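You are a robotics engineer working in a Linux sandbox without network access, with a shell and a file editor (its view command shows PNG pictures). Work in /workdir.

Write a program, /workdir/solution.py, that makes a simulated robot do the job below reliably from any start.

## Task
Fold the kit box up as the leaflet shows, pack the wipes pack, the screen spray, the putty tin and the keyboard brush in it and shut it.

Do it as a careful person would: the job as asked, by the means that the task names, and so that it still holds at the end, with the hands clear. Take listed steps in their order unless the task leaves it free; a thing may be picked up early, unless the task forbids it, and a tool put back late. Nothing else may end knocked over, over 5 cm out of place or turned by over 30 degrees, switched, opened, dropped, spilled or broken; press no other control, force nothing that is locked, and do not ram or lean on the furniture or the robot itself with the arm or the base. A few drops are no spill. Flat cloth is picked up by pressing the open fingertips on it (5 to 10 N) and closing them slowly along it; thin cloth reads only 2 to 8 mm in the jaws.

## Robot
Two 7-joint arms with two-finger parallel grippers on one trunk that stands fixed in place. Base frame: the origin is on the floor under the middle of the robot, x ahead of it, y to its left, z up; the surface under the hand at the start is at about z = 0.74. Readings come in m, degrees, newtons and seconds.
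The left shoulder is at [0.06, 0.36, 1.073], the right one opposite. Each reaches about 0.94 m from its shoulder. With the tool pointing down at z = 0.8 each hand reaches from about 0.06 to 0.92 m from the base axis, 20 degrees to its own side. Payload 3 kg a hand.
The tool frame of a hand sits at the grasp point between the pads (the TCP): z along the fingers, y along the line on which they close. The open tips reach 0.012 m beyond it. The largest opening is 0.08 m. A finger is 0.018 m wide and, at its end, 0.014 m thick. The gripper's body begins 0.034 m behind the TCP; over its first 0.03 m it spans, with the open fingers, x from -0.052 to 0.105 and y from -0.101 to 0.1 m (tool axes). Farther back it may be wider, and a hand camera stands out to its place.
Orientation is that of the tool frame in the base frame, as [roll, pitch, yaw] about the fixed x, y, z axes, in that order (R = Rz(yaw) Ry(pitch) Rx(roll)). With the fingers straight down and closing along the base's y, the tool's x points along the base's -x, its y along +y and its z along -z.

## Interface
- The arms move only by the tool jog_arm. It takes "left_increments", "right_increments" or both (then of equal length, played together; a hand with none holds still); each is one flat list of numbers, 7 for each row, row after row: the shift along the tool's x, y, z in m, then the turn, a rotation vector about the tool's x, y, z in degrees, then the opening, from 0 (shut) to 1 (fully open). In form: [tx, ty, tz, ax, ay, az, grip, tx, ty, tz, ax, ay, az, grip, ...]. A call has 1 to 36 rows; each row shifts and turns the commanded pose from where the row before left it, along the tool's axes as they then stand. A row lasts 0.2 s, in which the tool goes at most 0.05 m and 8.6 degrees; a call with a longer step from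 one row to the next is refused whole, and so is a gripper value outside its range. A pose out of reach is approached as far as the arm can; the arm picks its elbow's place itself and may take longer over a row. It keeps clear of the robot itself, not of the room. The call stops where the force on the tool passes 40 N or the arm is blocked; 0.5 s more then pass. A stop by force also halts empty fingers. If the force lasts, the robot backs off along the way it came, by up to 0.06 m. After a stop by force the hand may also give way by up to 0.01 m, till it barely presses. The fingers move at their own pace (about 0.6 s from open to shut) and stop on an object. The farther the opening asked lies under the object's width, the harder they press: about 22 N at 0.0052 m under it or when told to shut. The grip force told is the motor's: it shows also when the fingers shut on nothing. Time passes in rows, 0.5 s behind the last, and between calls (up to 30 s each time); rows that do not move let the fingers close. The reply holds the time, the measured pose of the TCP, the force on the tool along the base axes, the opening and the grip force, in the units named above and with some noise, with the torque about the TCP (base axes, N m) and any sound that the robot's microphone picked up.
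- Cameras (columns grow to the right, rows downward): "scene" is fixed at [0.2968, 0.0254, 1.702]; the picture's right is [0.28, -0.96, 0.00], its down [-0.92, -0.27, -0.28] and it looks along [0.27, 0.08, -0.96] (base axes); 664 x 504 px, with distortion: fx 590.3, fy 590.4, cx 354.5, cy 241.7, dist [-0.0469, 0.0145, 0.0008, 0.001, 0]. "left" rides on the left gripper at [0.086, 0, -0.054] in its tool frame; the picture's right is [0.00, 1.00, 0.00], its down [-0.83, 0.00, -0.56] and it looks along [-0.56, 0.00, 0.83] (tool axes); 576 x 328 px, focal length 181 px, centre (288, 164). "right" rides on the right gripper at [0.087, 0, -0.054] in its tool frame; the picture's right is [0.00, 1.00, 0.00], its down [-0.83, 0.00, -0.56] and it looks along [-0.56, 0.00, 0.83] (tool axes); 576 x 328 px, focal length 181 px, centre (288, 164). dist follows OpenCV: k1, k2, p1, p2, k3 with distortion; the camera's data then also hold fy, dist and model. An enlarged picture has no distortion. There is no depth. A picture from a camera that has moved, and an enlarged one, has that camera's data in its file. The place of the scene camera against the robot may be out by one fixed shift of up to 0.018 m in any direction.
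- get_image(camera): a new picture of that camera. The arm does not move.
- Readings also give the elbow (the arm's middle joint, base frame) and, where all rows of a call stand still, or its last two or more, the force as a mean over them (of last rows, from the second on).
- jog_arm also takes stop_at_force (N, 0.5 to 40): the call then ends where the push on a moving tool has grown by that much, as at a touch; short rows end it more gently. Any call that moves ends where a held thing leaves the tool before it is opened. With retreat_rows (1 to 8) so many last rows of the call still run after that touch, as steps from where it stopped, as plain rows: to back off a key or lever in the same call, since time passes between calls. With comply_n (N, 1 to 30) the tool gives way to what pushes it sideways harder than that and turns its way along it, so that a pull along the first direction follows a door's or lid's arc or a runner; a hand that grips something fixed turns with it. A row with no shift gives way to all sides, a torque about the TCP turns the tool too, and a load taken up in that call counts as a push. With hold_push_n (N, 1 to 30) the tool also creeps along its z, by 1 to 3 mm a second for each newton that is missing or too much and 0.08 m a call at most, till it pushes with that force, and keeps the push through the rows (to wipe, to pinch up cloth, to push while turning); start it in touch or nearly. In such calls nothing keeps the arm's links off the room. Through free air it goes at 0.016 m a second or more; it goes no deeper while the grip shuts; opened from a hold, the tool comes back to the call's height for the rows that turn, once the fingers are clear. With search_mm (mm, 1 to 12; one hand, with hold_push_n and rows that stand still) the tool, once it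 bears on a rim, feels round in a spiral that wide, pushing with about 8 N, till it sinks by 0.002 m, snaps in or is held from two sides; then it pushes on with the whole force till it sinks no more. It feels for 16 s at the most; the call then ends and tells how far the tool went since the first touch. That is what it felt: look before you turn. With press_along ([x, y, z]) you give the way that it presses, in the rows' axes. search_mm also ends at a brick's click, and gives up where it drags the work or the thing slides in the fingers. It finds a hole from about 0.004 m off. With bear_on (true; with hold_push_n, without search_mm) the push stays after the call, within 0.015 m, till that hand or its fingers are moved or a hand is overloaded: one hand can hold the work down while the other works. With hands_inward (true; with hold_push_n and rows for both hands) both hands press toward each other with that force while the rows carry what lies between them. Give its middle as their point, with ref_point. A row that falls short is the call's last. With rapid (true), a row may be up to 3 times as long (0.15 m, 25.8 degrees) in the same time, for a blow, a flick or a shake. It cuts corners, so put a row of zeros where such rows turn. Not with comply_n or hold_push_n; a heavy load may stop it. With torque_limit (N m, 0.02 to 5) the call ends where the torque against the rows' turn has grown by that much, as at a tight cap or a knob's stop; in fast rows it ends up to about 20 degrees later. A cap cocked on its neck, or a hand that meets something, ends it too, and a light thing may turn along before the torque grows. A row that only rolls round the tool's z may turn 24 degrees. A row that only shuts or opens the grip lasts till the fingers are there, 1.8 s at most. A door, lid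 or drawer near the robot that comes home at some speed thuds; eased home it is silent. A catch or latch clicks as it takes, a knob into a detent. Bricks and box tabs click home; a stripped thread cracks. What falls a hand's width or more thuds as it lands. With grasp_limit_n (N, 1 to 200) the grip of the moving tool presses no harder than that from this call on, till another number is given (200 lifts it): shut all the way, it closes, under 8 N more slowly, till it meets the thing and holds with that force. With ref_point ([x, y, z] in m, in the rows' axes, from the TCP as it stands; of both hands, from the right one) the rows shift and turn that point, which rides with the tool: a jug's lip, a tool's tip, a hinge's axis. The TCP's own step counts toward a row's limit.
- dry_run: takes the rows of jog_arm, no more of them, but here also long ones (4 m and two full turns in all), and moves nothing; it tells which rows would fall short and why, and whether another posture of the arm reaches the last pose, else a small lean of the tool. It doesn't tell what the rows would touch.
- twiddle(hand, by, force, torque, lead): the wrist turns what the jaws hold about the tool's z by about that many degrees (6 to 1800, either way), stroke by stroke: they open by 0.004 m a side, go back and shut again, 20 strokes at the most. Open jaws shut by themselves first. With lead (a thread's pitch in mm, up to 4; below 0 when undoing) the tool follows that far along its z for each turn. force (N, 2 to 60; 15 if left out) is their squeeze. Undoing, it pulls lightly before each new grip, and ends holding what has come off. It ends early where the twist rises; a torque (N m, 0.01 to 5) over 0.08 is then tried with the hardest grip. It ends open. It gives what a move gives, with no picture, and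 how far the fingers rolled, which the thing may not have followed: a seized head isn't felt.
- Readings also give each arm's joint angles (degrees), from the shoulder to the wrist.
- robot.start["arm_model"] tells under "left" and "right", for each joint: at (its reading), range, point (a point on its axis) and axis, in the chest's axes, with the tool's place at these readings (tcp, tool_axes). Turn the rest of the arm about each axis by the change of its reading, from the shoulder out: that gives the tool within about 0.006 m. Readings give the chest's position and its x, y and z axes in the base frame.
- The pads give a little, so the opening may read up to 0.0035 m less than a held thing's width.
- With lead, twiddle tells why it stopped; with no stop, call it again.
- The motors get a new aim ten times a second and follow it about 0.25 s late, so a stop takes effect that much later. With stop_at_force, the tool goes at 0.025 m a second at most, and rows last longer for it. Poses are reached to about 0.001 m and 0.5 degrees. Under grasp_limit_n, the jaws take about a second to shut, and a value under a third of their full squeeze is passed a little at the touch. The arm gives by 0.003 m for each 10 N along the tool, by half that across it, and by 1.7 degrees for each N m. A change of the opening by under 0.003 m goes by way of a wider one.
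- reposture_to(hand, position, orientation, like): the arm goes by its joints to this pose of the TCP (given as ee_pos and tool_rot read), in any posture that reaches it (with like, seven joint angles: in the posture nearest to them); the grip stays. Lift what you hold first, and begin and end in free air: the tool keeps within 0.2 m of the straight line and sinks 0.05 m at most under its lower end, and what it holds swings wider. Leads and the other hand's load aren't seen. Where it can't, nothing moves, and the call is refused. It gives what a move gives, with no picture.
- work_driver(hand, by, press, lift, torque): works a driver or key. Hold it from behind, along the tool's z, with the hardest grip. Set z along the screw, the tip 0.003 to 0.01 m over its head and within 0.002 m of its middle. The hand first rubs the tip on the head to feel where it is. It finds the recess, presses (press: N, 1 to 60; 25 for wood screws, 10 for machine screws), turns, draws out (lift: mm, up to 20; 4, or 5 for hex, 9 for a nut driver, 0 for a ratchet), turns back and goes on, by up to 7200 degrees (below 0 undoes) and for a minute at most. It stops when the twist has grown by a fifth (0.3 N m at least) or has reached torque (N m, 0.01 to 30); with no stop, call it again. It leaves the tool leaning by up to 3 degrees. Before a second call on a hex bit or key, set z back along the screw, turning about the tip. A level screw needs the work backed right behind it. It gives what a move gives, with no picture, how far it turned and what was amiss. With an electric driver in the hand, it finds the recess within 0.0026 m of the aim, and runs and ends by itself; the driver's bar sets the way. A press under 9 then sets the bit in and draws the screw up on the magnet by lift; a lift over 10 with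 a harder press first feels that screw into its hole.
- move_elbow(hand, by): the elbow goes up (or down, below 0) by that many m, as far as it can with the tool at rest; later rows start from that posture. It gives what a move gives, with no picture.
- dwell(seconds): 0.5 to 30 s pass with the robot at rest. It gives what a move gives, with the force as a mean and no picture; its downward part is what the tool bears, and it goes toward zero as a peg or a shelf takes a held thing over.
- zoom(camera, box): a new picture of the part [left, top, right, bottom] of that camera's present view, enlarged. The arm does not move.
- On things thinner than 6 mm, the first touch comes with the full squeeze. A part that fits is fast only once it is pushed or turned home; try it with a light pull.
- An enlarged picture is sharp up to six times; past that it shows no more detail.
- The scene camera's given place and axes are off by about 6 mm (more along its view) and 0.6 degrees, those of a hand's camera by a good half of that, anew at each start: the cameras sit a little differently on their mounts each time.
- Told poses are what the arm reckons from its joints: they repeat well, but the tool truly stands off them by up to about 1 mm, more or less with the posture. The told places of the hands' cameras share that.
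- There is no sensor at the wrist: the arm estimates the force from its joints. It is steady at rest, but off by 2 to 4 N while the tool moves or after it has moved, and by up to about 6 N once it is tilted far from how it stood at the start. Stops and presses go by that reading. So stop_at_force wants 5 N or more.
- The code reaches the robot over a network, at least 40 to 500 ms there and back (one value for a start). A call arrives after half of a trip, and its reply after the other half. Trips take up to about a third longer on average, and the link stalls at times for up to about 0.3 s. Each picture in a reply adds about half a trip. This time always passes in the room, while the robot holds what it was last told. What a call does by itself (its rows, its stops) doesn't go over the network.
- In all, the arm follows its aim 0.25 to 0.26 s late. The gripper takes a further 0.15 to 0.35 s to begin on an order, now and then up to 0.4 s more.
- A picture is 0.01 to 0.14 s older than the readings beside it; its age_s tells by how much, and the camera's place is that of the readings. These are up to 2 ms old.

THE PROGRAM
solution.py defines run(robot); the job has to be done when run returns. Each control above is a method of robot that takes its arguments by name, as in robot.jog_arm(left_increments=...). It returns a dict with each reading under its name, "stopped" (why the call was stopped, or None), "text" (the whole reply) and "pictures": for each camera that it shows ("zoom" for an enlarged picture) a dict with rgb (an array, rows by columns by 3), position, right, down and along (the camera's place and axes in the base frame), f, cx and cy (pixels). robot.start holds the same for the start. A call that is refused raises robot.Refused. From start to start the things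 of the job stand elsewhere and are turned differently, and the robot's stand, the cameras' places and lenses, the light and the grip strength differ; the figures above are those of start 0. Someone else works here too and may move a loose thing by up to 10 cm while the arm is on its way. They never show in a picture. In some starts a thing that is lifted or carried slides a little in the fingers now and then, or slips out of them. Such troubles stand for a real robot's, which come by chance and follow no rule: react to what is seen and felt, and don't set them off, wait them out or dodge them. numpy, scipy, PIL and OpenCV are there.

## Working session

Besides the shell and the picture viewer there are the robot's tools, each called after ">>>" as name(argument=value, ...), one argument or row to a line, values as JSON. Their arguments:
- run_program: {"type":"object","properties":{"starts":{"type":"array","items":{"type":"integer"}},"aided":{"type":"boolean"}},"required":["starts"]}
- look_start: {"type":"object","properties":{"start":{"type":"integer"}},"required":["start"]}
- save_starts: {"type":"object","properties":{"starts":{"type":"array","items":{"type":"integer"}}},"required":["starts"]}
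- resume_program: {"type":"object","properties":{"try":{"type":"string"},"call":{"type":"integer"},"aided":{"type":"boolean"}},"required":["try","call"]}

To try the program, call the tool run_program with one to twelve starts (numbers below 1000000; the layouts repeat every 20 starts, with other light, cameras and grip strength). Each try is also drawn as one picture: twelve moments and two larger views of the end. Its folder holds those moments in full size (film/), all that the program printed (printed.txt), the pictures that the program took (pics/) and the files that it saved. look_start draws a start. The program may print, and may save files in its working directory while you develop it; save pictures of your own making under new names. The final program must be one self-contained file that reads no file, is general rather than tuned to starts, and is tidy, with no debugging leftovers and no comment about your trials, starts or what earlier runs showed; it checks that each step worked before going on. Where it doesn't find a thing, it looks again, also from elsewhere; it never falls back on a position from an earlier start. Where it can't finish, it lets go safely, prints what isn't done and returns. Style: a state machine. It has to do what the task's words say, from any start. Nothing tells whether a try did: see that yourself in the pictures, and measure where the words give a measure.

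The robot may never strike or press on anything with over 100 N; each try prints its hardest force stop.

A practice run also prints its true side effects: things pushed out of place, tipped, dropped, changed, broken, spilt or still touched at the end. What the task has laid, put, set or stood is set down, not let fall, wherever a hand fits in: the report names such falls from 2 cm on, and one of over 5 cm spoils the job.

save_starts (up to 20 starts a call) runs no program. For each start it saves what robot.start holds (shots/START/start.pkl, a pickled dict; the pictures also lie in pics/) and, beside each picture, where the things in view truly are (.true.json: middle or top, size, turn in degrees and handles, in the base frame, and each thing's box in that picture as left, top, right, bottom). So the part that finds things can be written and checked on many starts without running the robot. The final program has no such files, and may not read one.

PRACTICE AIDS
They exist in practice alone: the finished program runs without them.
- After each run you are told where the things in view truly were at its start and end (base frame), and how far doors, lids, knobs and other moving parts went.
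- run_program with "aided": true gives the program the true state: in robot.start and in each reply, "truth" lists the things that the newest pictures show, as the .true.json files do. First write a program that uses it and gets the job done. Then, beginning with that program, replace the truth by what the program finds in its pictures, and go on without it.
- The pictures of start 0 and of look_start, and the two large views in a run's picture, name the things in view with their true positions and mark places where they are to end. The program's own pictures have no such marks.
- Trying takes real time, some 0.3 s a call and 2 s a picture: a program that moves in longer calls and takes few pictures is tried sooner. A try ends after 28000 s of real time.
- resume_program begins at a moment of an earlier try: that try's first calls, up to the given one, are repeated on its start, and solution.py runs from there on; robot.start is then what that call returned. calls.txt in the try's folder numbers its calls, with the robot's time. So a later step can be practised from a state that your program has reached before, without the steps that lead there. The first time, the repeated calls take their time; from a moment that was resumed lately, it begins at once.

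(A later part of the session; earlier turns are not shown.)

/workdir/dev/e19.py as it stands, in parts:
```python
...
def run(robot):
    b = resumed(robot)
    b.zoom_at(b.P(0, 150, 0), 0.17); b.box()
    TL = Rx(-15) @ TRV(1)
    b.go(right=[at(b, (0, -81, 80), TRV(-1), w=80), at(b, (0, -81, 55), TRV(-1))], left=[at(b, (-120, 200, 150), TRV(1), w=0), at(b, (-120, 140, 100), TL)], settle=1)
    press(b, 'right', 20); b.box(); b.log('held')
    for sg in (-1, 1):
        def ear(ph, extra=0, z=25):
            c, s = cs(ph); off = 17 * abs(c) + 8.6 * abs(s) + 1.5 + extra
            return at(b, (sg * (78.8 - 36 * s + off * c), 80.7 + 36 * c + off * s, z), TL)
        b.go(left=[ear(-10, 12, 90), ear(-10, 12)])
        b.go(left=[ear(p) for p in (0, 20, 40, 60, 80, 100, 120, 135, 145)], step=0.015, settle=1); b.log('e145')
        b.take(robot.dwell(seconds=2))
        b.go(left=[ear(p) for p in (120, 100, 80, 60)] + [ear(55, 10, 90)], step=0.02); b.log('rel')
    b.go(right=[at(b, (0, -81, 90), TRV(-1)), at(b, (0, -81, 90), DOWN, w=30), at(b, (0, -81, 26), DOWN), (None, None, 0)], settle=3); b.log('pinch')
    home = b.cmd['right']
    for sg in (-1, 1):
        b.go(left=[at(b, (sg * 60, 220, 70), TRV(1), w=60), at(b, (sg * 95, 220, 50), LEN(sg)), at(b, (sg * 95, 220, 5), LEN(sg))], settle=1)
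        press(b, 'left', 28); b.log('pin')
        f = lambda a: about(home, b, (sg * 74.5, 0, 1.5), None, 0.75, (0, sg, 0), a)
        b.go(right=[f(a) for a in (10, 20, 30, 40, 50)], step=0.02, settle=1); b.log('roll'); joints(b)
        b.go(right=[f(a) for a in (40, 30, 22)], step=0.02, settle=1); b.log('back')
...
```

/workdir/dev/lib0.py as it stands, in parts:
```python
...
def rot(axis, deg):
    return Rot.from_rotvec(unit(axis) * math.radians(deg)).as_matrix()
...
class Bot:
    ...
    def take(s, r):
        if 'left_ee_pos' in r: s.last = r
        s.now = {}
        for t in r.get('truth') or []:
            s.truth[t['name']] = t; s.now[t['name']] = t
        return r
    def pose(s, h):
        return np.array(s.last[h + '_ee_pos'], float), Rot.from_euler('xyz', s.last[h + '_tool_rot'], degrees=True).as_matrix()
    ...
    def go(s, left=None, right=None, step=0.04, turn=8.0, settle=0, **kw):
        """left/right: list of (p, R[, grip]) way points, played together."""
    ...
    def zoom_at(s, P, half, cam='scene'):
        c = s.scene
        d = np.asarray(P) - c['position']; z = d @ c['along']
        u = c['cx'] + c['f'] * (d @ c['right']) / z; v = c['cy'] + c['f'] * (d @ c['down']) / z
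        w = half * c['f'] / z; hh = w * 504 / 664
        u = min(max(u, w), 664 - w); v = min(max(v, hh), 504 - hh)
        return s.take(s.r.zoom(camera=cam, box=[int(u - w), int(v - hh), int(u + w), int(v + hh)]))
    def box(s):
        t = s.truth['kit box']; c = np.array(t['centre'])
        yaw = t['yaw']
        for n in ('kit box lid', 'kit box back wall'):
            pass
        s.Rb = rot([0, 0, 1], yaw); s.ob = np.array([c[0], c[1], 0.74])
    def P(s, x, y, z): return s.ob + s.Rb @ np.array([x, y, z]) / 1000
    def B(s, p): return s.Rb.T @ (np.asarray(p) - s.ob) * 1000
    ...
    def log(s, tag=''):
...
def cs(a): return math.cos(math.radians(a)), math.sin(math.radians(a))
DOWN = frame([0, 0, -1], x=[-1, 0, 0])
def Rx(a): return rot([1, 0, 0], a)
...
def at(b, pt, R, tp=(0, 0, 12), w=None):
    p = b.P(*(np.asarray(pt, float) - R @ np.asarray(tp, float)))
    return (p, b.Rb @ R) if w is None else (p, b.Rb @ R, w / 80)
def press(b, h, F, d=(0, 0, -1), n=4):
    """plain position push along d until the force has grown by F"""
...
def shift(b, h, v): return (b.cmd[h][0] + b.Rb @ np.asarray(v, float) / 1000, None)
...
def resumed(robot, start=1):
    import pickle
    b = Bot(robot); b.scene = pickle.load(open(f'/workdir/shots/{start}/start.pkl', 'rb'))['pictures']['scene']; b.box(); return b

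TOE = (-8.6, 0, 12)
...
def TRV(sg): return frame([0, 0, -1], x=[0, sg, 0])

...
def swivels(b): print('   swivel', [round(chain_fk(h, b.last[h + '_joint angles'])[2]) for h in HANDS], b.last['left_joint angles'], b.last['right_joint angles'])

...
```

View /workdir/runs/042_start1/film.png

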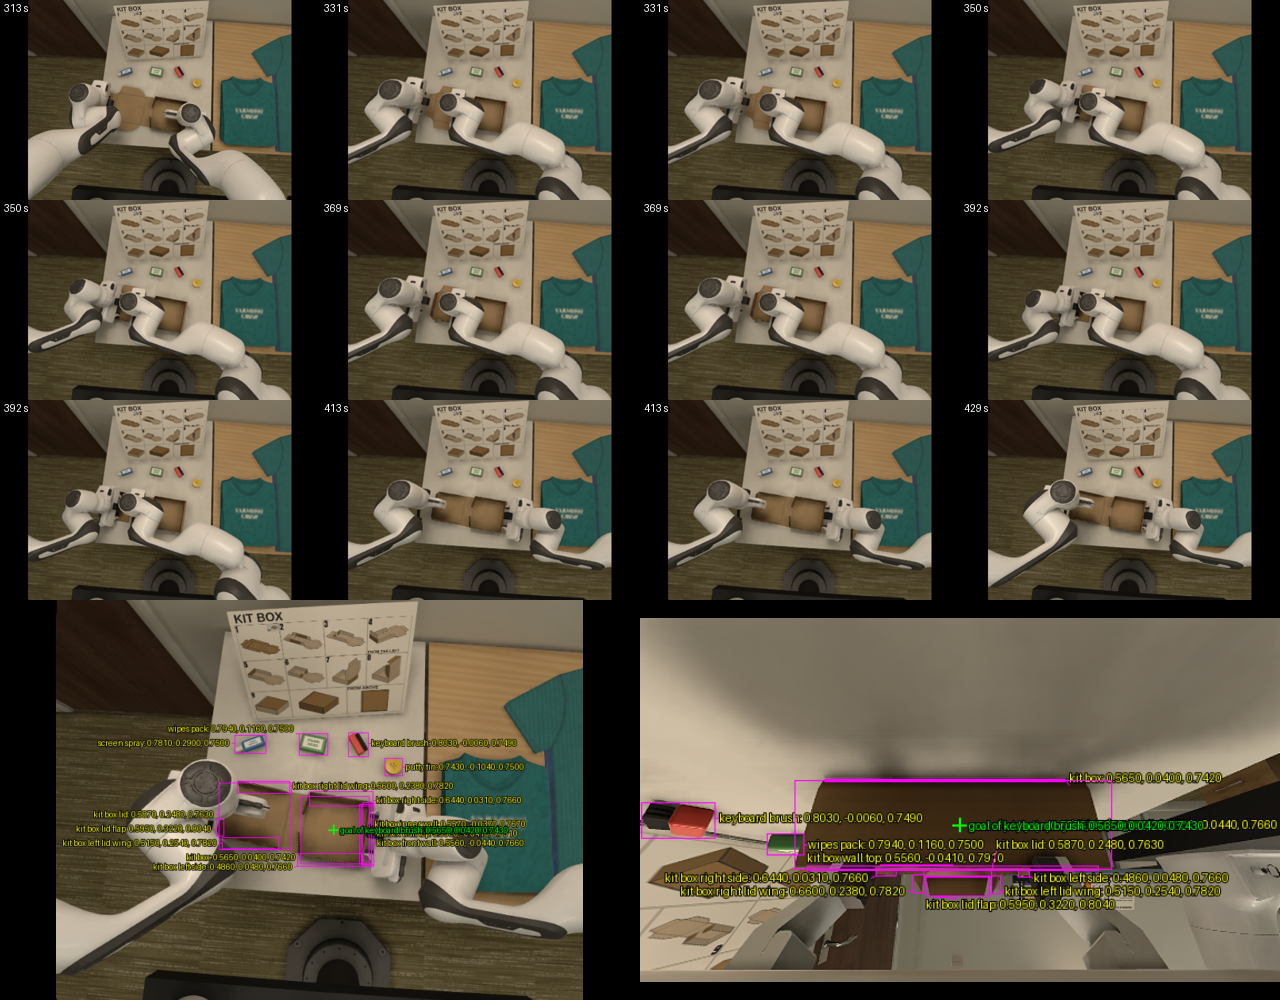

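```bash
cd /workdir; cat > dev/e25.py <<'EOF'

def run(robot):
    b = resumed(robot)
    b.zoom_at(b.P(0, 120, 40), 0.2); b.box()
    def f(y, z, lam): return at(b, (0, y, z), Rx(-lam) @ TRV(1), TOE, 70)
    b.go(left=[f(300, 90, 0), f(298, 3, 0)], settle=1)
    press(b, 'left', 4)
    z0 = 3 + (b.pose('left')[0][2] - f(298, 3, 0)[0][2]) * 1000 + 0.1
    b.go(left=[f(298, z0, 0), f(293, z0, 0), f(289, z0, 0)], step=0.004, settle=1); b.log('pushed')
    def pt(C, B, s, off=1.5):
        return (84 + 49 * cs(C)[0] + s * cs(C + B)[0] + off * cs(C + B)[1], 1.5 + 49 * cs(C)[1] + s * cs(C + B)[1] - off * cs(C + B)[0])
    def end(C, B, lam, drop, pre):
        y, z = pt(C, B, 159.5 - pre)
        return f(y - drop * cs(lam)[1], z - drop * cs(lam)[0], lam)
    b.go(left=[end(3, 2, 2, 1, 4), end(8, 6, 6, 1, 4), end(15, 10, 14, 2, 4)], step=0.03, settle=1); b.log('25')
    b.go(left=[end(22, 14, 22, 4, 5), end(30, 18, 30, 8, 5), end(38, 23, 35, 12, 5)], step=0.03, settle=1); b.log('61')
    on = lambda C, B, s, lam=35: f(*pt(C, B, s), lam)
    b.go(left=[on(46, 29, 140), on(55, 35, 135), on(64, 42, 125)], step=0.03, settle=1); b.log('106'); swivels(b)
    b.go(left=[on(68, 40, 90), on(78, 36, 55)], step=0.02, settle=1); b.log('114')
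    b.go(left=[on(88, 32, 35, 30)], step=0.01, settle=1); b.log('120')
    b.go(left=[on(90, 40, 42, 25)], step=0.01, settle=1); b.log('130')
    b.go(left=[on(90, 50, 55, 20)], step=0.01, settle=1); b.log('140')
    b.go(left=[on(90, 60, 65, 15)], step=0.01, settle=1); b.log('150')
    b.go(left=[on(90, 70, 75, 15)], step=0.01, settle=1); b.log('160'); swivels(b)
    b.zoom_at(b.P(0, -40, 60), 0.12); robot.get_image(camera='right')
EOF
cat dev/lib0.py dev/e25.py > solution.py
```

```text
(no output)
```

>>> resume_program(
  try="042_start1",
  call=168,
  aided=true,
)

```text
start 1: the program ran to its end; ended at 443 s after 15 calls; force stops 0; side effects: kit box front is still touched; kit box roll is still touched; kit box lid is still touched; picture: runs/043_start1/film.png
truly, at the start (base frame, m): kit box middle [0.563, 0.041, 0.741], turned -6.0 degrees; wipes pack middle [0.794, 0.116, 0.75], turned 81.0 degrees; kit box inside top [0.563, 0.043, 0.743], turned -6.0 degrees; screen spray middle [0.781, 0.29, 0.75], turned 24.0 degrees; putty tin middle [0.743, -0.104, 0.75], turned -140.0 degrees; keyboard brush middle [0.803, -0.006, 0.749], turned -148.0 degrees; kit box inner wall middle [0.546, -0.122, 0.741], turned to 0.0 degrees (shut 90.0, open 0.0); kit box wall top middle [0.549, -0.095, 0.741], turned to -0.0 degrees (shut 90.0, open 0.0); kit box front wall middle [0.552, -0.067, 0.741], turned to -0.0 degrees (shut 90.0, open 0.0); kit box left front ear middle [0.449, -0.057, 0.741], turned to -0.0 degrees (shut 90.0, open 0.0); kit box lid middle [0.586, 0.252, 0.741], turned to 0.0 degrees (shut 90.0, open 0.0); kit box lid flap middle [0.596, 0.351, 0.741], turned to 0.0 degrees (shut 90.0, open 0.0); kit box right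 front ear middle [0.655, -0.079, 0.741], turned to -0.0 degrees (shut 90.0, open 0.0); kit box right lid wing middle [0.679, 0.246, 0.741], turned to 0.0 degrees (shut 90.0, open 0.0); kit box left lid wing middle [0.493, 0.265, 0.741], turned to 0.0 degrees (shut 90.0, open 0.0); kit box back wall middle [0.575, 0.149, 0.741], turned to -0.0 degrees (shut 90.0, open 0.0)
truly, at the end (base frame, m): kit box middle [0.564, 0.037, 0.741], turned -6.0 degrees; wipes pack middle [0.794, 0.116, 0.75], turned 81.0 degrees; kit box inside top [0.564, 0.039, 0.743], turned -6.0 degrees; screen spray middle [0.781, 0.29, 0.75], turned 24.0 degrees; putty tin middle [0.743, -0.104, 0.75], turned -140.0 degrees; keyboard brush middle [0.803, -0.006, 0.749], turned -148.0 degrees; kit box wall top middle [0.556, -0.042, 0.791], turned to 85.9 degrees (shut 90.0, open 0.0); kit box front wall middle [0.555, -0.046, 0.766], turned to 90.5 degrees (shut 90.0, open 0.0); kit box inner wall middle [0.556, -0.039, 0.767], turned to 93.2 degrees (shut 90.0, open 0.0); kit box lid middle [0.57, 0.092, 0.798], turned to 126.9 degrees (shut 90.0, open 0.0); kit box lid flap middle [0.562, 0.016, 0.811], turned to 100.0 degrees (shut 90.0, open 0.0); kit box right front ear middle [0.606, -0.048, 0.766], turned to 90.4 degrees (shut 90.0, open 0.0); kit box right lid wing middle [0.637, 0.075, 0.783], turned to 107.4 degrees (shut 90.0, open 0.0); kit box left lid wing middle [0.501, 0.089, 0.783], turned to 107.9 degrees (shut 90.0, open 0.0); kit box right back ear middle [0.644, 0.083, 0.766], turned to 170.2 degrees (shut 90.0, open 0.0); kit box left back ear middle [0.496, 0.099, 0.766], turned to 170.0 degrees (shut 90.0, open 0.0)
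truly, parts that move: kit box inner wall turns from 90 (shut) to 0 (open) degrees: 0 at the start, 0 to 93.2 on the way, 93.2 at the end; kit box wall top turns from 90 (shut) to 0 (open) degrees: -0 at the start, -0 to 86 on the way, 85.9 at the end; kit box front wall turns from 90 (shut) to 0 (open) degrees: -0 at the start, -0 to 90.5 on the way, 90.5 at the end; kit box left front ear turns from 90 (shut) to 0 (open) degrees: -0 at the start, -0 to 90.6 on the way, 90.4 at the end; kit box lid turns from 90 (shut) to 0 (open) degrees: 0 at the start, 0 to 126.9 on the way, 126.9 at the end; kit box lid flap turns from 90 (shut) to 0 (open) degrees: 0 at the start, 0 to 172 on the way, 100 at the end; kit box right front ear turns from 90 (shut) to 0 (open) degrees: -0 at the start, -0 to 90.4 on the way, 90.4 at the end; kit box right lid wing turns from 90 (shut) to 0 (open) degrees: 0 at the start, 0 to 172 on the way, 107.4 at the end
pushed t=426 | L [ -0.4 301.3  12.3] F[-3.4  9.7  4.5] w70 | R [ -0.2 -91.5  60.1] F[-2.2 -3.  19.8] w80 | fw=90 iw=93 lfe=90 llw=95 ls=89 flap=100 rlw=93 rs=89 wt=86 box[0. 0. 2.] yaw-6 tilt0
25 t=428 | L [  0.1 285.3  86.3] F[-0.   5.   1.3] w70 | R [  0.1 -92.6  60. ] F[-1.7 -4.5 19.5] w80 | fw=90 iw=93 lfe=91 llw=95 ls=89 l=17 flap=101 rlw=93 rs=89 wt=86 box[ 0.1 -1.   1. ] yaw-6 tilt0
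61 t=431 | L [  0.2 206.6 160.9] F[1.1 0.5 0.4] w70 | R [  0.1 -92.6  60. ] F[-1.9 -4.  19.4] w80 | fw=90 iw=93 lfe=91 llw=95 ls=89 l=58 flap=100 rlw=93 rs=89 wt=86 box[ 0.1 -1.   1. ] yaw-6 tilt0
106 t=433 | L [  1.4  87.1 172. ] F[1.3 0.3 3.5] w70 | R [  0.2 -92.7  59.9] F[-1.7 -3.5 19. ] w80 | fw=90 iw=93 lfe=91 llw=99 ls=89 l=102 flap=100 rlw=97 rs=89 wt=86 box[ 0.1 -1.   1. ] yaw-6 tilt0
   swivel [65, 52] [-59.4, 67.5, 78.2, 126.0, -48.1, 41.4, -51.6] [-38.6, 64.1, 57.0, 123.5, -65.2, 17.2, -25.0]
114 t=435 | L [  1.2  87.  106. ] F[ 1.7 -0.2  3.4] w70 | R [  0.2 -92.9  59.7] F[-1.8 -4.1 19. ] w80 | bw=2 fw=90 iw=93 lfe=90 llw=111 l=120 flap=100 rbe=145 rlw=110 wt=86 box[ 0.1 -1.   1. ] yaw-6 tilt0
120 t=436 | L [ 1.1 83.3 88.6] F[1.1 0.8 3.9] w70 | R [  0.2 -92.9  59.7] F[-1.8 -4.2 19.4] w80 | bw=3 fw=90 iw=93 lfe=90 llw=110 l=127 flap=100 rbe=156 rlw=109 wt=86 box[ 0.1 -1.   1. ] yaw-6 tilt0
130 t=438 | L [ 1.5 70.9 91.8] F[ 1.  -0.1  0. ] w70 | R [  0.2 -92.9  59.7] F[-1.3 -4.5 19.5] w80 | bw=9 fw=90 iw=93 lfe=90 llw=110 l=126 flap=100 rbe=160 rlw=108 wt=86 box[ 0.1 -1.   1. ] yaw-6 tilt0
140 t=439 | L [ 1.7 55.3 96.5] F[0.5 1.6 0.7] w70 | R [  0.3 -92.9  59.6] F[-0.9 -3.8 18.7] w80 | fw=90 iw=93 lbe=162 lfe=90 llw=109 l=127 flap=100 rbe=163 rlw=108 wt=86 box[ 0.1 -1.   1. ] yaw-6 tilt0
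150 t=441 | L [ 1.7 39.9 95. ] F[-1.   1.6  2.3] w70 | R [  0.3 -92.9  59.6] F[-0.6 -3.6 18.6] w80 | fw=90 iw=93 lbe=166 lfe=90 llw=108 l=127 flap=100 rbe=166 rlw=108 wt=86 box[ 0.1 -1.   1. ] yaw-6 tilt0
160 t=442 | L [ 1.3 25.2 88. ] F[1.  0.6 2.9] w70 | R [  0.3 -92.9  59.6] F[-1.1 -3.9 18.9] w80 | fw=90 iw=93 lbe=170 lfe=90 llw=108 l=127 flap=100 rbe=170 rlw=107 wt=86 box[ 0.1 -1.   1. ] yaw-6 tilt0
   swivel [51, 52] [-36.0, 58.7, 63.9, 118.2, -59.1, 41.7, -34.7] [-38.6, 64.1, 56.9, 123.5, -65.2, 17.2, -25.1]
```

```bash
cd /workdir; python3 - <<'EOF'
s=open('dev/e25.py').read()
s=s.replace("""    def f(y, z, lam): return""","""    TL = Rx(-15) @ TRV(1)
    b.go(left=[at(b, (0, 200, 110), TRV(1), w=0), at(b, (-40, 120, 100), TL)])
    for sg in (-1, 1):
        def ear(ph, extra=0, z=25):
            c, s = cs(ph); off = 17 * abs(c) + 8.6 * abs(s) + 1.5 + extra
            return at(b, (sg * (78.8 - 36 * s + off * c), 80.7 + 36 * c + off * s, z), TL)
        b.go(left=[ear(70, 10, 90), ear(70, 10)])
        b.go(left=[ear(p) for p in (80, 100, 120, 135, 150, 162, 172)], step=0.015, settle=5); b.log('e172')
        b.go(left=[ear(p) for p in (150, 120, 100, 80)] + [ear(75, 10, 90)], step=0.02); b.log('rel')
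    b.zoom_at(b.P(0, 100, 30), 0.12); b.log('ears')
    def f(y, z, lam): return""")
open('dev/e26.py','w').write(s)
EOF
cat dev/lib0.py dev/e26.py > solution.py
```

```text
(no output)
```

>>> resume_program(
  try="042_start1",
  call=168,
  aided=true,
)

```text
start 1: the program ran to its end; ended at 462 s after 23 calls; force stops 0; side effects: kit box front is still touched; kit box roll is still touched; kit box lid is still touched; picture: runs/044_start1/film.png
truly, at the start (base frame, m): kit box middle [0.563, 0.041, 0.741], turned -6.0 degrees; wipes pack middle [0.794, 0.116, 0.75], turned 81.0 degrees; kit box inside top [0.563, 0.043, 0.743], turned -6.0 degrees; screen spray middle [0.781, 0.29, 0.75], turned 24.0 degrees; putty tin middle [0.743, -0.104, 0.75], turned -140.0 degrees; keyboard brush middle [0.803, -0.006, 0.749], turned -148.0 degrees; kit box inner wall middle [0.546, -0.122, 0.741], turned to 0.0 degrees (shut 90.0, open 0.0); kit box wall top middle [0.549, -0.095, 0.741], turned to -0.0 degrees (shut 90.0, open 0.0); kit box front wall middle [0.552, -0.067, 0.741], turned to -0.0 degrees (shut 90.0, open 0.0); kit box left front ear middle [0.449, -0.057, 0.741], turned to -0.0 degrees (shut 90.0, open 0.0); kit box lid middle [0.586, 0.252, 0.741], turned to 0.0 degrees (shut 90.0, open 0.0); kit box lid flap middle [0.596, 0.351, 0.741], turned to 0.0 degrees (shut 90.0, open 0.0); kit box right front ear middle [0.655, -0.079, 0.741], turned to -0.0 degrees (shut 90.0, open 0.0); kit box right lid wing middle [0.679, 0.246, 0.741], turned to 0.0 degrees (shut 90.0, open 0.0); kit box left lid wing middle [0.493, 0.265, 0.741], turned to 0.0 degrees (shut 90.0, open 0.0); kit box back wall middle [0.575, 0.149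, 0.741], turned to -0.0 degrees (shut 90.0, open 0.0)
truly, at the end (base frame, m): kit box middle [0.564, 0.038, 0.741], turned -6.0 degrees; wipes pack middle [0.794, 0.116, 0.75], turned 81.0 degrees; kit box inside top [0.564, 0.04, 0.743], turned -6.0 degrees; screen spray middle [0.781, 0.29, 0.75], turned 24.0 degrees; putty tin middle [0.743, -0.104, 0.75], turned -140.0 degrees; keyboard brush middle [0.803, -0.006, 0.749], turned -148.0 degrees; kit box wall top middle [0.556, -0.042, 0.791], turned to 85.9 degrees (shut 90.0, open 0.0); kit box front wall middle [0.555, -0.046, 0.766], turned to 90.5 degrees (shut 90.0, open 0.0); kit box inner wall middle [0.556, -0.038, 0.767], turned to 93.2 degrees (shut 90.0, open 0.0); kit box lid middle [0.57, 0.092, 0.798], turned to 126.5 degrees (shut 90.0, open 0.0); kit box lid flap middle [0.562, 0.016, 0.811], turned to 100.1 degrees (shut 90.0, open 0.0); kit box right front ear middle [0.606, -0.047, 0.766], turned to 90.3 degrees (shut 90.0, open 0.0); kit box right lid wing middle [0.639, 0.075, 0.783], turned to 103.8 degrees (shut 90.0, open 0.0); kit box left lid wing middle [0.5, 0.089, 0.783], turned to 104.8 degrees (shut 90.0, open 0.0); kit box right back ear middle [0.645, 0.083, 0.766], turned to 171.5 degrees (shut 90.0, open 0.0); kit box left back ear middle [0.495, 0.099, 0.766], turned to 171.2 degrees (shut 90.0, open 0.0)
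truly, parts that move: kit box inner wall turns from 90 (shut) to 0 (open) degrees: 0 at the start, 0 to 93.2 on the way, 93.2 at the end; kit box wall top turns from 90 (shut) to 0 (open) degrees: -0 at the start, -0 to 86 on the way, 85.9 at the end; kit box front wall turns from 90 (shut) to 0 (open) degrees: -0 at the start, -0 to 90.5 on the way, 90.5 at the end; kit box left front ear turns from 90 (shut) to 0 (open) degrees: -0 at the start, -0 to 89.9 on the way, 89.6 at the end; kit box lid turns from 90 (shut) to 0 (open) degrees: 0 at the start, 0 to 126.6 on the way, 126.5 at the end; kit box lid flap turns from 90 (shut) to 0 (open) degrees: 0 at the start, 0 to 101.4 on the way, 100.1 at the end; kit box right front ear turns from 90 (shut) to 0 (open) degrees: -0 at the start, -0 to 90.3 on the way, 90.3 at the end; kit box right lid wing turns from 90 (shut) to 0 (open) degrees: 0 at the start, 0 to 105.3 on the way, 103.8 at the end
.  -91.6  60. ] F[-1.3 -2.2 20.1] w80 | fw=90 iw=93 lbe=90 lfe=90 ls=89 rbe=92 rlw=93 rs=89 wt=86 box[-0.1  1.   2. ] yaw-6 tilt0
ears t=438 | L [ 51.3 116.7 101.8] F[ 0.6 -2.1 -1.1] w0 | R [ -0.  -91.6  60. ] F[-1.3 -2.2 20.1] w80 | fw=90 iw=93 lbe=90 ls=89 rbe=92 rlw=93 rs=89 wt=86 box[-0.1  1.   2. ] yaw-6 tilt0
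pushed t=445 | L [ -0.2 301.3  12.3] F[-0.6 10.   0.1] w70 | R [  0.2 -91.8  60.1] F[-1.2 -2.3 18.7] w80 | fw=90 iw=93 llw=95 ls=89 flap=100 rbe=92 rlw=93 rs=89 wt=86 box[-0.1  1.   1. ] yaw-6 tilt0
25 t=447 | L [ -0.1 286.3  86.2] F[0.6 4.6 0.9] w70 | R [  0.4 -92.4  60. ] F[-0.9 -3.9 18.6] w80 | fw=90 iw=93 llw=95 ls=89 l=16 flap=101 rbe=92 rlw=93 rs=89 wt=86 box[0. 0. 1.] yaw-6 tilt0
61 t=449 | L [  0.6 206.6 161.3] F[ 1.   0.  -1.1] w70 | R [  0.4 -92.4  59.7] F[-0.8 -3.9 18.5] w80 | fw=90 iw=93 llw=95 ls=89 l=58 flap=100 rbe=92 rlw=93 rs=89 wt=86 box[0. 0. 1.] yaw-6 tilt0
106 t=451 | L [  1.6  87.  171.9] F[ 3.  -0.8  2.8] w70 | R [  0.4 -92.5  59.7] F[-0.7 -3.4 18.5] w80 | fw=90 iw=93 llw=97 ls=89 l=102 flap=100 rbe=125 rlw=96 rs=89 wt=86 box[0. 0. 1.] yaw-6 tilt0
   swivel [65, 52] [-59.4, 67.3, 78.2, 126.0, -48.1, 41.4, -51.5] [-38.6, 64.1, 56.9, 123.5, -65.1, 17.2, -25.1]
114 t=453 | L [  1.2  86.7 106. ] F[1.  0.3 4. ] w70 | R [  0.4 -92.6  59.5] F[-0.5 -3.2 18.2] w80 | bw=3 fw=90 iw=93 lbe=149 llw=107 l=120 flap=100 rbe=151 rlw=105 wt=86 box[0. 0. 1.] yaw-6 tilt0
120 t=454 | L [ 0.7 83.2 88.6] F[ 2.  -1.2  3.3] w70 | R [  0.4 -92.7  59.4] F[-0.7 -3.5 17.9] w80 | bw=3 fw=90 iw=93 lbe=159 llw=106 l=126 flap=100 rbe=161 rlw=104 wt=86 box[0. 0. 1.] yaw-6 tilt0
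130 t=456 | L [ 0.9 71.3 92. ] F[ 1.4  0.1 -0.5] w70 | R [  0.4 -92.7  59.4] F[-0.7 -3.5 18.2] w80 | bw=8 fw=90 iw=93 lbe=162 llw=106 l=126 flap=100 rbe=164 rlw=104 wt=86 box[0. 0. 1.] yaw-6 tilt0
140 t=457 | L [ 1.4 55.3 97.1] F[0.3 2.  1.3] w70 | R [  0.4 -92.7  59.4] F[-0.9 -3.5 18.2] w80 | bw=14 fw=90 iw=93 lbe=164 llw=105 l=127 flap=100 rbe=166 rlw=104 wt=86 box[0. 0. 1.] yaw-6 tilt0
150 t=459 | L [ 1.7 39.9 95.5] F[0.5 1.1 1.6] w70 | R [  0.4 -92.7  59.4] F[-0.7 -3.4 18.7] w80 | bw=21 fw=90 iw=93 lbe=168 llw=105 l=127 flap=100 rbe=168 rlw=104 wt=86 box[0. 0. 1.] yaw-6 tilt0
160 t=460 | L [ 1.1 25.3 87.7] F[0.6 0.9 1.4] w70 | R [  0.5 -92.7  59.4] F[-0.6 -3.5 18.3] w80 | fw=90 iw=93 lbe=171 llw=105 l=126 flap=100 rbe=172 rlw=104 rs=89 wt=86 box[0. 0. 1.] yaw-6 tilt0
   swivel [50, 52] [-35.8, 58.4, 63.8, 118.1, -58.7, 41.7, -34.6] [-38.5, 64.1, 56.9, 123.5, -65.1, 17.2, -25.2]
```

```bash
cd /workdir; grep -n "" runs/044_start1/calls.txt | sed -n '168,182p'; cat > dev/e27.py <<'EOF'

def run(robot):
    b = resumed(robot)
    b.zoom_at(b.P(0, 150, 20), 0.07); b.box()
    def f(y, z, lam): return at(b, (0, y, z), Rx(-lam) @ TRV(1), TOE, 70)
    b.go(left=[f(300, 90, 0), f(298, 3, 0)], settle=1)
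    press(b, 'left', 4)
    z0 = 3 + (b.pose('left')[0][2] - f(298, 3, 0)[0][2]) * 1000 + 0.1
    b.go(left=[f(298, z0, 0), f(293, z0, 0), f(289, z0, 0)], step=0.004, settle=1); b.log('pushed')
    pol = lambda a, r, lam: f(84 + r * cs(a)[0], 1 + r * cs(a)[1], lam)
    b.go(left=[pol(5, 204, 2), pol(12, 203, 6), pol(22, 202, 12), pol(35, 200, 18), pol(48, 198, 22)], step=0.04, settle=1); b.log('48')
    b.go(left=[pol(35, 205, 20), pol(25, 215, 20), pol(15, 225, 22)], step=0.04, settle=2); b.log('rel')
    def pt(C, B, s, off=1.5):
        return (84 + 49 * cs(C)[0] + s * cs(C + B)[0] + off * cs(C + B)[1], 1.5 + 49 * cs(C)[1] + s * cs(C + B)[1] - off * cs(C + B)[0])
    C0, B0 = b.now['kit box back wall']['now'], b.now['kit box lid']['now']
    def end(C, B, lam, drop, pre):
        y, z = pt(C, B, 159.5 - pre)
        return f(y - drop * cs(lam)[1], z - drop * cs(lam)[0], lam)
    b.go(left=[end(C0, B0, 25, 15, -10), end(C0, B0, 25, 15, 1)], step=0.02, settle=1); b.log('under')
    b.go(left=[end(C0 + 6, B0 + 6, 33, 15, 1.5), end(24, 23, 42, 15, 1)], step=0.03, settle=1); b.log('47')
    on = lambda C, B, s, lam=42: f(*pt(C, B, s), lam)
    b.go(left=[on(32, 28, 143), on(42, 36, 143), on(54, 45, 140)], step=0.03, settle=1); b.log('99'); swivels(b)
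    b.go(left=[on(59, 42, 70)], step=0.02, settle=1); b.log('s70')
    b.go(left=[on(68, 34, 15, 38)], step=0.02, settle=1); b.log('s15')
    b.go(left=[on(88, 26, 10, 30)], step=0.01, settle=1); b.log('C88')
    b.go(left=[on(90, 38, 35, 25)], step=0.01, settle=1); b.log('128')
    b.go(left=[on(90, 50, 55, 20)], step=0.01, settle=1); b.log('140')
    b.go(left=[on(90, 60, 70, 15)], step=0.01, settle=1); b.log('150')
    b.go(left=[on(90, 70, 80, 15)], step=0.01, settle=1); b.log('160'); swivels(b)
    b.zoom_at(b.P(0, -40, 60), 0.12); robot.get_image(camera='right')
EOF
cat dev/lib0.py dev/e27.py > solution.py
```

```text
168:168 418.3 s jog_arm
169:169 418.7 s zoom
170:170 422.9 s jog_arm
171:171 424.4 s jog_arm
172:172 427.8 s jog_arm
173:173 430.3 s jog_arm
174:174 432.1 s jog_arm
175:175 435.6 s jog_arm
176:176 438.1 s jog_arm
177:177 438.4 s zoom
178:178 441.3 s jog_arm
179:179 442.9 s jog_arm
180:180 444.8 s jog_arm
181:181 446.6 s jog_arm
182:182 448.9 s jog_arm
```

>>> resume_program(
  try="044_start1",
  call=176,
  aided=true,
)

```text
start 1: the program crashed; ended at 453 s after 8 calls; force stops 0; side effects: kit box front is still touched; kit box roll is still touched; picture: runs/045_start1/film.png
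truly, at the start (base frame, m): kit box middle [0.563, 0.041, 0.741], turned -6.0 degrees; wipes pack middle [0.794, 0.116, 0.75], turned 81.0 degrees; kit box inside top [0.563, 0.043, 0.743], turned -6.0 degrees; screen spray middle [0.781, 0.29, 0.75], turned 24.0 degrees; putty tin middle [0.743, -0.104, 0.75], turned -140.0 degrees; keyboard brush middle [0.803, -0.006, 0.749], turned -148.0 degrees; kit box inner wall middle [0.546, -0.122, 0.741], turned to 0.0 degrees (shut 90.0, open 0.0); kit box wall top middle [0.549, -0.095, 0.741], turned to -0.0 degrees (shut 90.0, open 0.0); kit box front wall middle [0.552, -0.067, 0.741], turned to -0.0 degrees (shut 90.0, open 0.0); kit box left front ear middle [0.449, -0.057, 0.741], turned to -0.0 degrees (shut 90.0, open 0.0); kit box lid middle [0.586, 0.252, 0.741], turned to 0.0 degrees (shut 90.0, open 0.0); kit box lid flap middle [0.596, 0.351, 0.741], turned to 0.0 degrees (shut 90.0, open 0.0); kit box right front ear middle [0.655, -0.079, 0.741], turned to -0.0 degrees (shut 90.0, open 0.0); kit box right lid wing middle [0.679, 0.246, 0.741], turned to 0.0 degrees (shut 90.0, open 0.0); kit box left lid wing middle [0.493, 0.265, 0.741], turned to 0.0 degrees (shut 90.0, open 0.0); kit box back wall middle [0.575, 0.149, 0.741], turned to -0.0 degrees (shut 90.0, open 0.0)
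truly, at the end (base frame, m): kit box middle [0.564, 0.039, 0.742], turned -6.0 degrees; wipes pack middle [0.794, 0.116, 0.75], turned 81.0 degrees; kit box inside top [0.564, 0.04, 0.743], turned -6.0 degrees; screen spray middle [0.781, 0.29, 0.75], turned 24.0 degrees; putty tin middle [0.743, -0.104, 0.75], turned -140.0 degrees; keyboard brush middle [0.803, -0.006, 0.749], turned -148.0 degrees; kit box wall top middle [0.556, -0.041, 0.791], turned to 85.9 degrees (shut 90.0, open 0.0); kit box front wall middle [0.555, -0.045, 0.766], turned to 90.0 degrees (shut 90.0, open 0.0); kit box inner wall middle [0.556, -0.038, 0.767], turned to 93.2 degrees (shut 90.0, open 0.0); kit box lid flap middle [0.594, 0.319, 0.786], turned to 99.8 degrees (shut 90.0, open 0.0); kit box lid middle [0.587, 0.249, 0.754], turned to 9.6 degrees (shut 90.0, open 0.0); kit box right side middle [0.643, 0.03, 0.766], turned to 89.1 degrees (shut 90.0, open 0.0); kit box left side middle [0.485, 0.047, 0.766], turned to 89.1 degrees (shut 90.0, open 0.0); kit box left lid wing middle [0.514, 0.256, 0.774], turned to 95.3 degrees (shut 90.0, open 0.0); kit box right lid wing middle [0.66, 0.241, 0.774], turned to 92.9 degrees (shut 90.0, open 0.0); kit box right back ear middle [0.624, 0.112, 0.767], turned to 92.4 degrees (shut 90.0, open 0.0)
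truly, parts that move: kit box inner wall turns from 90 (shut) to 0 (open) degrees: 0 at the start, 0 to 93.2 on the way, 93.2 at the end; kit box wall top turns from 90 (shut) to 0 (open) degrees: -0 at the start, -0 to 86 on the way, 85.9 at the end; kit box front wall turns from 90 (shut) to 0 (open) degrees: -0 at the start, -0 to 90.2 on the way, 90 at the end; kit box left front ear turns from 90 (shut) to 0 (open) degrees: -0 at the start, -0 to -0 on the way, -0 at the end; kit box lid turns from 90 (shut) to 0 (open) degrees: 0 at the start, 0 to 9.6 on the way, 9.6 at the end; kit box lid flap turns from 90 (shut) to 0 (open) degrees: 0 at the start, 0 to 100 on the way, 99.8 at the end; kit box right front ear turns from 90 (shut) to 0 (open) degrees: -0 at the start, -0 to -0 on the way, -0 at the end; kit box right lid wing turns from 90 (shut) to 0 (open) degrees: 0 at the start, 0 to 92.9 on the way, 92.9 at the end
pushed t=448 | L [  0.3 300.8  12.5] F[-0.   6.7  0.9] w70 | R [  0.5 -93.   59.8] F[-0.9 -2.9 19. ] w80 | fw=90 iw=93 llw=95 ls=89 flap=100 rbe=92 rlw=93 rs=89 wt=86 box[0. 0. 2.] yaw-6 tilt0
48 t=450 | L [  0.5 229.  156.4] F[ 1.  -0.6 -0.5] w70 | R [  0.6 -93.5  59.5] F[-2.2 -4.2 20.8] w80 | fw=90 iw=93 llw=95 ls=89 l=10 flap=100 rbe=92 rlw=93 rs=89 wt=86 box[0. 0. 2.] yaw-6 tilt1
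rel t=453 | L [  0.  313.7  67.2] F[ 0.8 -2.4  1. ] w70 | R [  0.5 -93.1  59.5] F[-0.7 -1.6 18.9] w80 | fw=90 iw=93 llw=95 ls=89 l=10 flap=100 rbe=92 rlw=93 rs=89 wt=86 box[0. 0. 2.] yaw-6 tilt0
Traceback (most recent call last):
  File "solution.py", line 178, in run
    C0, B0 = b.now['kit box back wall']['now'], b.now['kit box lid']['now']
             ~~~~~^^^^^^^^^^^^^^^^^^^^^
KeyError: 'kit box back wall'
```

```bash
cd /workdir; tail -2 runs/045_start1/calls.txt; cat > dev/e28.py <<'EOF'

def run(robot):
    b = resumed(robot)
    b.zoom_at(b.P(0, 150, 20), 0.07); b.box()
    def f(y, z, lam): return at(b, (0, y, z), Rx(-lam) @ TRV(1), TOE, 70)
    def pt(C, B, s, off=1.5):
        return (84 + 49 * cs(C)[0] + s * cs(C + B)[0] + off * cs(C + B)[1], 1.5 + 49 * cs(C)[1] + s * cs(C + B)[1] - off * cs(C + B)[0])
    def log(tag):
        t = b.now['kit box lid']; c = b.B(t['centre']); B = t['now']
        print('  C=%.0f' % (math.degrees(math.atan2(c[2] - 1.5, c[1] - 84) - math.atan2(79 * cs(B)[1], 49 + 79 * cs(B)[0]))), end=' '); b.log(tag)
    def end(C, B, lam, drop, pre):
        y, z = pt(C, B, 159.5 - pre)
        return f(y - drop * cs(lam)[1], z - drop * cs(lam)[0], lam)
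    b.go(left=[end(0, 9.6, 18, 14, -10), end(0, 9.6, 18, 14, 2)], step=0.02, settle=1); log('under')
    b.go(left=[end(5, 15, 28, 14, 1.5), end(12, 20, 38, 14, 1)], step=0.03, settle=1); log('32')
    b.go(left=[end(24, 24, 42, 14, 1)], step=0.03, settle=1); log('47')
    on = lambda C, B, s, lam=42: f(*pt(C, B, s), lam)
    b.go(left=[on(32, 28, 143), on(42, 36, 143)], step=0.03, settle=1); log('78')
    b.go(left=[on(54, 45, 140)], step=0.03, settle=1); log('99'); swivels(b)
    b.go(left=[on(59, 42, 70)], step=0.02, settle=1); log('s70')
    b.go(left=[on(68, 34, 15, 38)], step=0.02, settle=1); log('s15')
    b.go(left=[on(88, 26, 10, 30)], step=0.01, settle=1); log('C88')
    b.go(left=[on(90, 38, 35, 25)], step=0.01, settle=1); log('128')
    b.go(left=[on(90, 50, 55, 20)], step=0.01, settle=1); log('140')
    b.go(left=[on(90, 60, 70, 15)], step=0.01, settle=1); log('150')
    b.go(left=[on(90, 70, 80, 15)], step=0.01, settle=1); log('160'); swivels(b)
    b.zoom_at(b.P(0, -40, 60), 0.12); robot.get_image(camera='right')
EOF
cat dev/lib0.py dev/e28.py > solution.py
```

```text
183 450.4 s jog_arm
184 452.6 s jog_arm
```

>>> resume_program(
  try="045_start1",
  call=184,
  aided=true,
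)

```text
start 1: the program ran to its end; ended at 474 s after 15 calls; force stops 0; side effects: kit box front is still touched; kit box roll is still touched; kit box lid is still touched; picture: runs/046_start1/film.png
truly, at the start (base frame, m): kit box middle [0.563, 0.041, 0.741], turned -6.0 degrees; wipes pack middle [0.794, 0.116, 0.75], turned 81.0 degrees; kit box inside top [0.563, 0.043, 0.743], turned -6.0 degrees; screen spray middle [0.781, 0.29, 0.75], turned 24.0 degrees; putty tin middle [0.743, -0.104, 0.75], turned -140.0 degrees; keyboard brush middle [0.803, -0.006, 0.749], turned -148.0 degrees; kit box inner wall middle [0.546, -0.122, 0.741], turned to 0.0 degrees (shut 90.0, open 0.0); kit box wall top middle [0.549, -0.095, 0.741], turned to -0.0 degrees (shut 90.0, open 0.0); kit box front wall middle [0.552, -0.067, 0.741], turned to -0.0 degrees (shut 90.0, open 0.0); kit box left front ear middle [0.449, -0.057, 0.741], turned to -0.0 degrees (shut 90.0, open 0.0); kit box lid middle [0.586, 0.252, 0.741], turned to 0.0 degrees (shut 90.0, open 0.0); kit box lid flap middle [0.596, 0.351, 0.741], turned to 0.0 degrees (shut 90.0, open 0.0); kit box right front ear middle [0.655, -0.079, 0.741], turned to -0.0 degrees (shut 90.0, open 0.0); kit box right lid wing middle [0.679, 0.246, 0.741], turned to 0.0 degrees (shut 90.0, open 0.0); kit box left lid wing middle [0.493, 0.265, 0.741], turned to 0.0 degrees (shut 90.0, open 0.0); kit box back wall middle [0.575, 0.149, 0.741], turned to -0.0 degrees (shut 90.0, open 0.0)
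truly, at the end (base frame, m): kit box middle [0.564, 0.039, 0.741], turned -6.0 degrees; wipes pack middle [0.794, 0.116, 0.75], turned 81.0 degrees; kit box inside top [0.565, 0.041, 0.743], turned -6.0 degrees; screen spray middle [0.781, 0.29, 0.75], turned 24.0 degrees; putty tin middle [0.743, -0.104, 0.75], turned -140.0 degrees; keyboard brush middle [0.803, -0.006, 0.749], turned -148.0 degrees; kit box wall top middle [0.556, -0.041, 0.791], turned to 85.9 degrees (shut 90.0, open 0.0); kit box front wall middle [0.556, -0.044, 0.766], turned to 90.3 degrees (shut 90.0, open 0.0); kit box inner wall middle [0.556, -0.037, 0.767], turned to 93.2 degrees (shut 90.0, open 0.0); kit box lid middle [0.57, 0.092, 0.798], turned to 125.7 degrees (shut 90.0, open 0.0); kit box lid flap middle [0.562, 0.016, 0.81], turned to 99.6 degrees (shut 90.0, open 0.0); kit box right front ear middle [0.606, -0.047, 0.766], turned to 89.9 degrees (shut 90.0, open 0.0); kit box left front ear middle [0.506, -0.036, 0.766], turned to 89.9 degrees (shut 90.0, open 0.0); kit box right lid wing middle [0.639, 0.075, 0.782], turned to 102.8 degrees (shut 90.0, open 0.0); kit box left lid wing middle [0.499, 0.089, 0.782], turned to 102.8 degrees (shut 90.0, open 0.0); kit box right side middle [0.643, 0.031, 0.766], turned to 89.1 degrees (shut 90.0, open 0.0)
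truly, parts that move: kit box inner wall turns from 90 (shut) to 0 (open) degrees: 0 at the start, 0 to 93.2 on the way, 93.2 at the end; kit box wall top turns from 90 (shut) to 0 (open) degrees: -0 at the start, -0 to 86 on the way, 85.9 at the end; kit box front wall turns from 90 (shut) to 0 (open) degrees: -0 at the start, -0 to 90.5 on the way, 90.3 at the end; kit box left front ear turns from 90 (shut) to 0 (open) degrees: -0 at the start, -0 to 90.3 on the way, 89.9 at the end; kit box lid turns from 90 (shut) to 0 (open) degrees: 0 at the start, 0 to 125.7 on the way, 125.7 at the end; kit box lid flap turns from 90 (shut) to 0 (open) degrees: 0 at the start, 0 to 100 on the way, 99.6 at the end; kit box right front ear turns from 90 (shut) to 0 (open) degrees: -0 at the start, -0 to 90.2 on the way, 89.9 at the end; kit box right lid wing turns from 90 (shut) to 0 (open) degrees: 0 at the start, 0 to 104.8 on the way, 102.8 at the end
00 rfe=90 rlw=93 rs=89 wt=86 box[0. 0. 2.] yaw-6 tilt0
  C=7 32 t=457 | L [  0.3 272.4  87.4] F[ 1.9 -1.4  0.2] w70 | R [  0.5 -92.9  59.5] F[-0.8 -2.1 18.7] w80 | fw=90 iw=93 lfe=90 llw=95 l=27 flap=100 rfe=90 rlw=93 rs=89 wt=86 box[0. 0. 2.] yaw-6 tilt0
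  C=15 47 t=458 | L [  0.7 240.8 130.7] F[ 1.8 -0.1 -0.1] w70 | R [  0.6 -94.   59.4] F[-1.3 -4.7 19.4] w80 | fw=90 iw=93 lfe=90 llw=95 l=36 flap=100 rfe=90 rlw=93 rs=89 wt=86 box[0. 0. 3.] yaw-6 tilt1
  C=31 78 t=460 | L [  0.7 165.  177. ] F[ 1.9 -1.2 -0.9] w70 | R [  0.7 -93.8  59.4] F[-1.1 -3.3 18.5] w80 | fw=90 iw=93 lfe=90 llw=95 l=51 flap=100 rfe=90 rlw=93 rs=89 wt=86 box[0. 0. 3.] yaw-6 tilt1
  C=37 99 t=462 | L [  0.5 106.  182.8] F[ 0.5  0.1 -0.6] w70 | R [  0.7 -94.   59.4] F[-0.9 -3.8 18. ] w80 | fw=90 iw=93 lfe=90 llw=95 l=67 flap=100 rfe=90 rlw=93 rs=89 wt=86 box[0. 0. 4.] yaw-6 tilt2
   swivel [70, 52] [-64.7, 72.2, 79.9, 127.5, -45.0, 41.5, -57.6] [-38.5, 64.1, 56.9, 123.5, -65.1, 17.1, -25.2]
  C=23 s70 t=464 | L [  0.8 112.6 116.6] F[2.8 2.  5.4] w70 | R [  0.7 -93.2  59.2] F[-0.9 -2.2 17.8] w80 | bw=22 fw=90 iw=93 lfe=90 llw=95 l=87 flap=100 rfe=90 rlw=93 wt=86 box[0. 0. 1.] yaw-6 tilt0
  C=10 s15 t=465 | L [  0.7 115.5  66.4] F[ 2.7 -0.3  5. ] w70 | R [  0.7 -93.4  59.1] F[-1.6 -2.8 17.9] w80 | bw=10 fw=90 iw=93 lbe=145 lfe=90 llw=106 l=112 rfe=90 rlw=105 wt=86 box[0. 0. 1.] yaw-6 tilt0
  C=22 C88 t=467 | L [ 1.1 96.7 65.9] F[0.6 1.4 0.6] w70 | R [  0.7 -93.5  59.1] F[-1.5 -2.7 17.8] w80 | bw=22 fw=90 iw=93 lfe=90 llw=106 l=119 rbe=164 rfe=90 rlw=105 wt=86 box[0. 0. 1.] yaw-6 tilt0
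  C=27 128 t=468 | L [ 0.1 76.2 86. ] F[ 1.  -0.4  1.2] w70 | R [  0.7 -93.4  59. ] F[-0.9 -1.9 17.6] w80 | bw=26 fw=90 iw=93 lfe=90 llw=105 l=114 flap=100 rfe=90 rlw=104 wt=86 box[0. 0. 1.] yaw-6 tilt0
  C=28 140 t=470 | L [ 0.9 54.8 95.4] F[-0.7  0.3  0.5] w70 | R [  0.7 -93.5  58.9] F[-1.2 -2.2 18. ] w80 | bw=28 fw=90 iw=93 lfe=90 llw=104 l=116 flap=100 rfe=90 rlw=103 wt=86 box[0. 0. 1.] yaw-6 tilt0
  C=29 150 t=471 | L [ 1.2 35.2 96.1] F[1.5 1.  0.2] w70 | R [  0.7 -93.6  58.9] F[-1.2 -2.4 17.9] w80 | fw=90 iw=93 lfe=90 llw=104 l=121 flap=100 rbe=170 rfe=90 rlw=102 wt=86 box[0. 0. 1.] yaw-6 tilt0
  C=31 160 t=473 | L [ 0.8 21.  88.2] F[1.2 0.9 1.3] w70 | R [  0.7 -93.4  58.8] F[-1.2 -1.9 17.7] w80 | fw=90 iw=93 lfe=90 llw=103 l=126 flap=100 rfe=90 rlw=103 rs=89 wt=86 box[0. 0. 1.] yaw-6 tilt0
   swivel [49, 52] [-35.0, 57.5, 63.2, 118.2, -58.2, 41.1, -35.0] [-38.4, 64.1, 56.8, 123.5, -65.1, 17.1, -25.2]
```

```bash
cd /workdir; cat >> dev/lib0.py <<'EOF'

def pt(C, B, s, off=1.5):
    return (84 + 49 * cs(C)[0] + s * cs(C + B)[0] + off * cs(C + B)[1], 1.5 + 49 * cs(C)[1] + s * cs(C + B)[1] - off * cs(C + B)[0])
def clog(b, tag):
    if 'kit box lid' in b.now:
        t = b.now['kit box lid']; c = b.B(t['centre']); B = t['now']
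        print('  C=%.0f' % (math.degrees(math.atan2(c[2] - 1.5, c[1] - 84) - math.atan2(79 * cs(B)[1], 49 + 79 * cs(B)[0]))), end=' ')
    b.log(tag)
EOF
cat > dev/e29.py <<'EOF'

def run(robot):
    b = resumed(robot)
    b.zoom_at(b.P(0, 110, 20), 0.07); b.box()
    b.go(right=[shift(b, 'right', (0, 0, 10)), shift(b, 'right', (0, -10, 60)), at(b, (0, -330, 200), TRV(-1))], left=[shift(b, 'left', (0, 0, 10))] * 2 + [at(b, (0, 0, 110), DOWN, w=30)])
    b.box()
    b.go(left=[at(b, (0, -81, 80), DOWN), at(b, (0, -81, 26), DOWN), (None, None, 0)], settle=3); b.log('pinch'); swivels(b)
    p0, R0 = b.cmd['left']; c = b.P(0, 84, 1.5); ax = b.Rb @ np.array([-1., 0, 0])
    f = lambda a, e=0: (c + rot(ax, a) @ (p0 - c), rot(ax, a - e) @ R0)
    for a in (30, 60, 80, 90):
        b.go(left=[f(t, -2) for t in range(a - (20 if a < 80 else 10 if a < 90 else 0), a + 1, 10)], step=0.04, settle=1); clog(b, f'p{a}'); print(b.last['left_wrist_torque'])
    swivels(b)
    b.take(robot.dwell(seconds=4))
    b.go(left=[f(t) for t in range(80, -1, -10)], step=0.04, settle=1); clog(b, 'back')
    b.go(left=[(None, None, 0.4)] * 3 + [shift(b, 'left', (0, 0, 80))], settle=1); clog(b, 'free')
EOF
cat dev/lib0.py dev/e29.py > solution.py
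```

```text
(no output)
```

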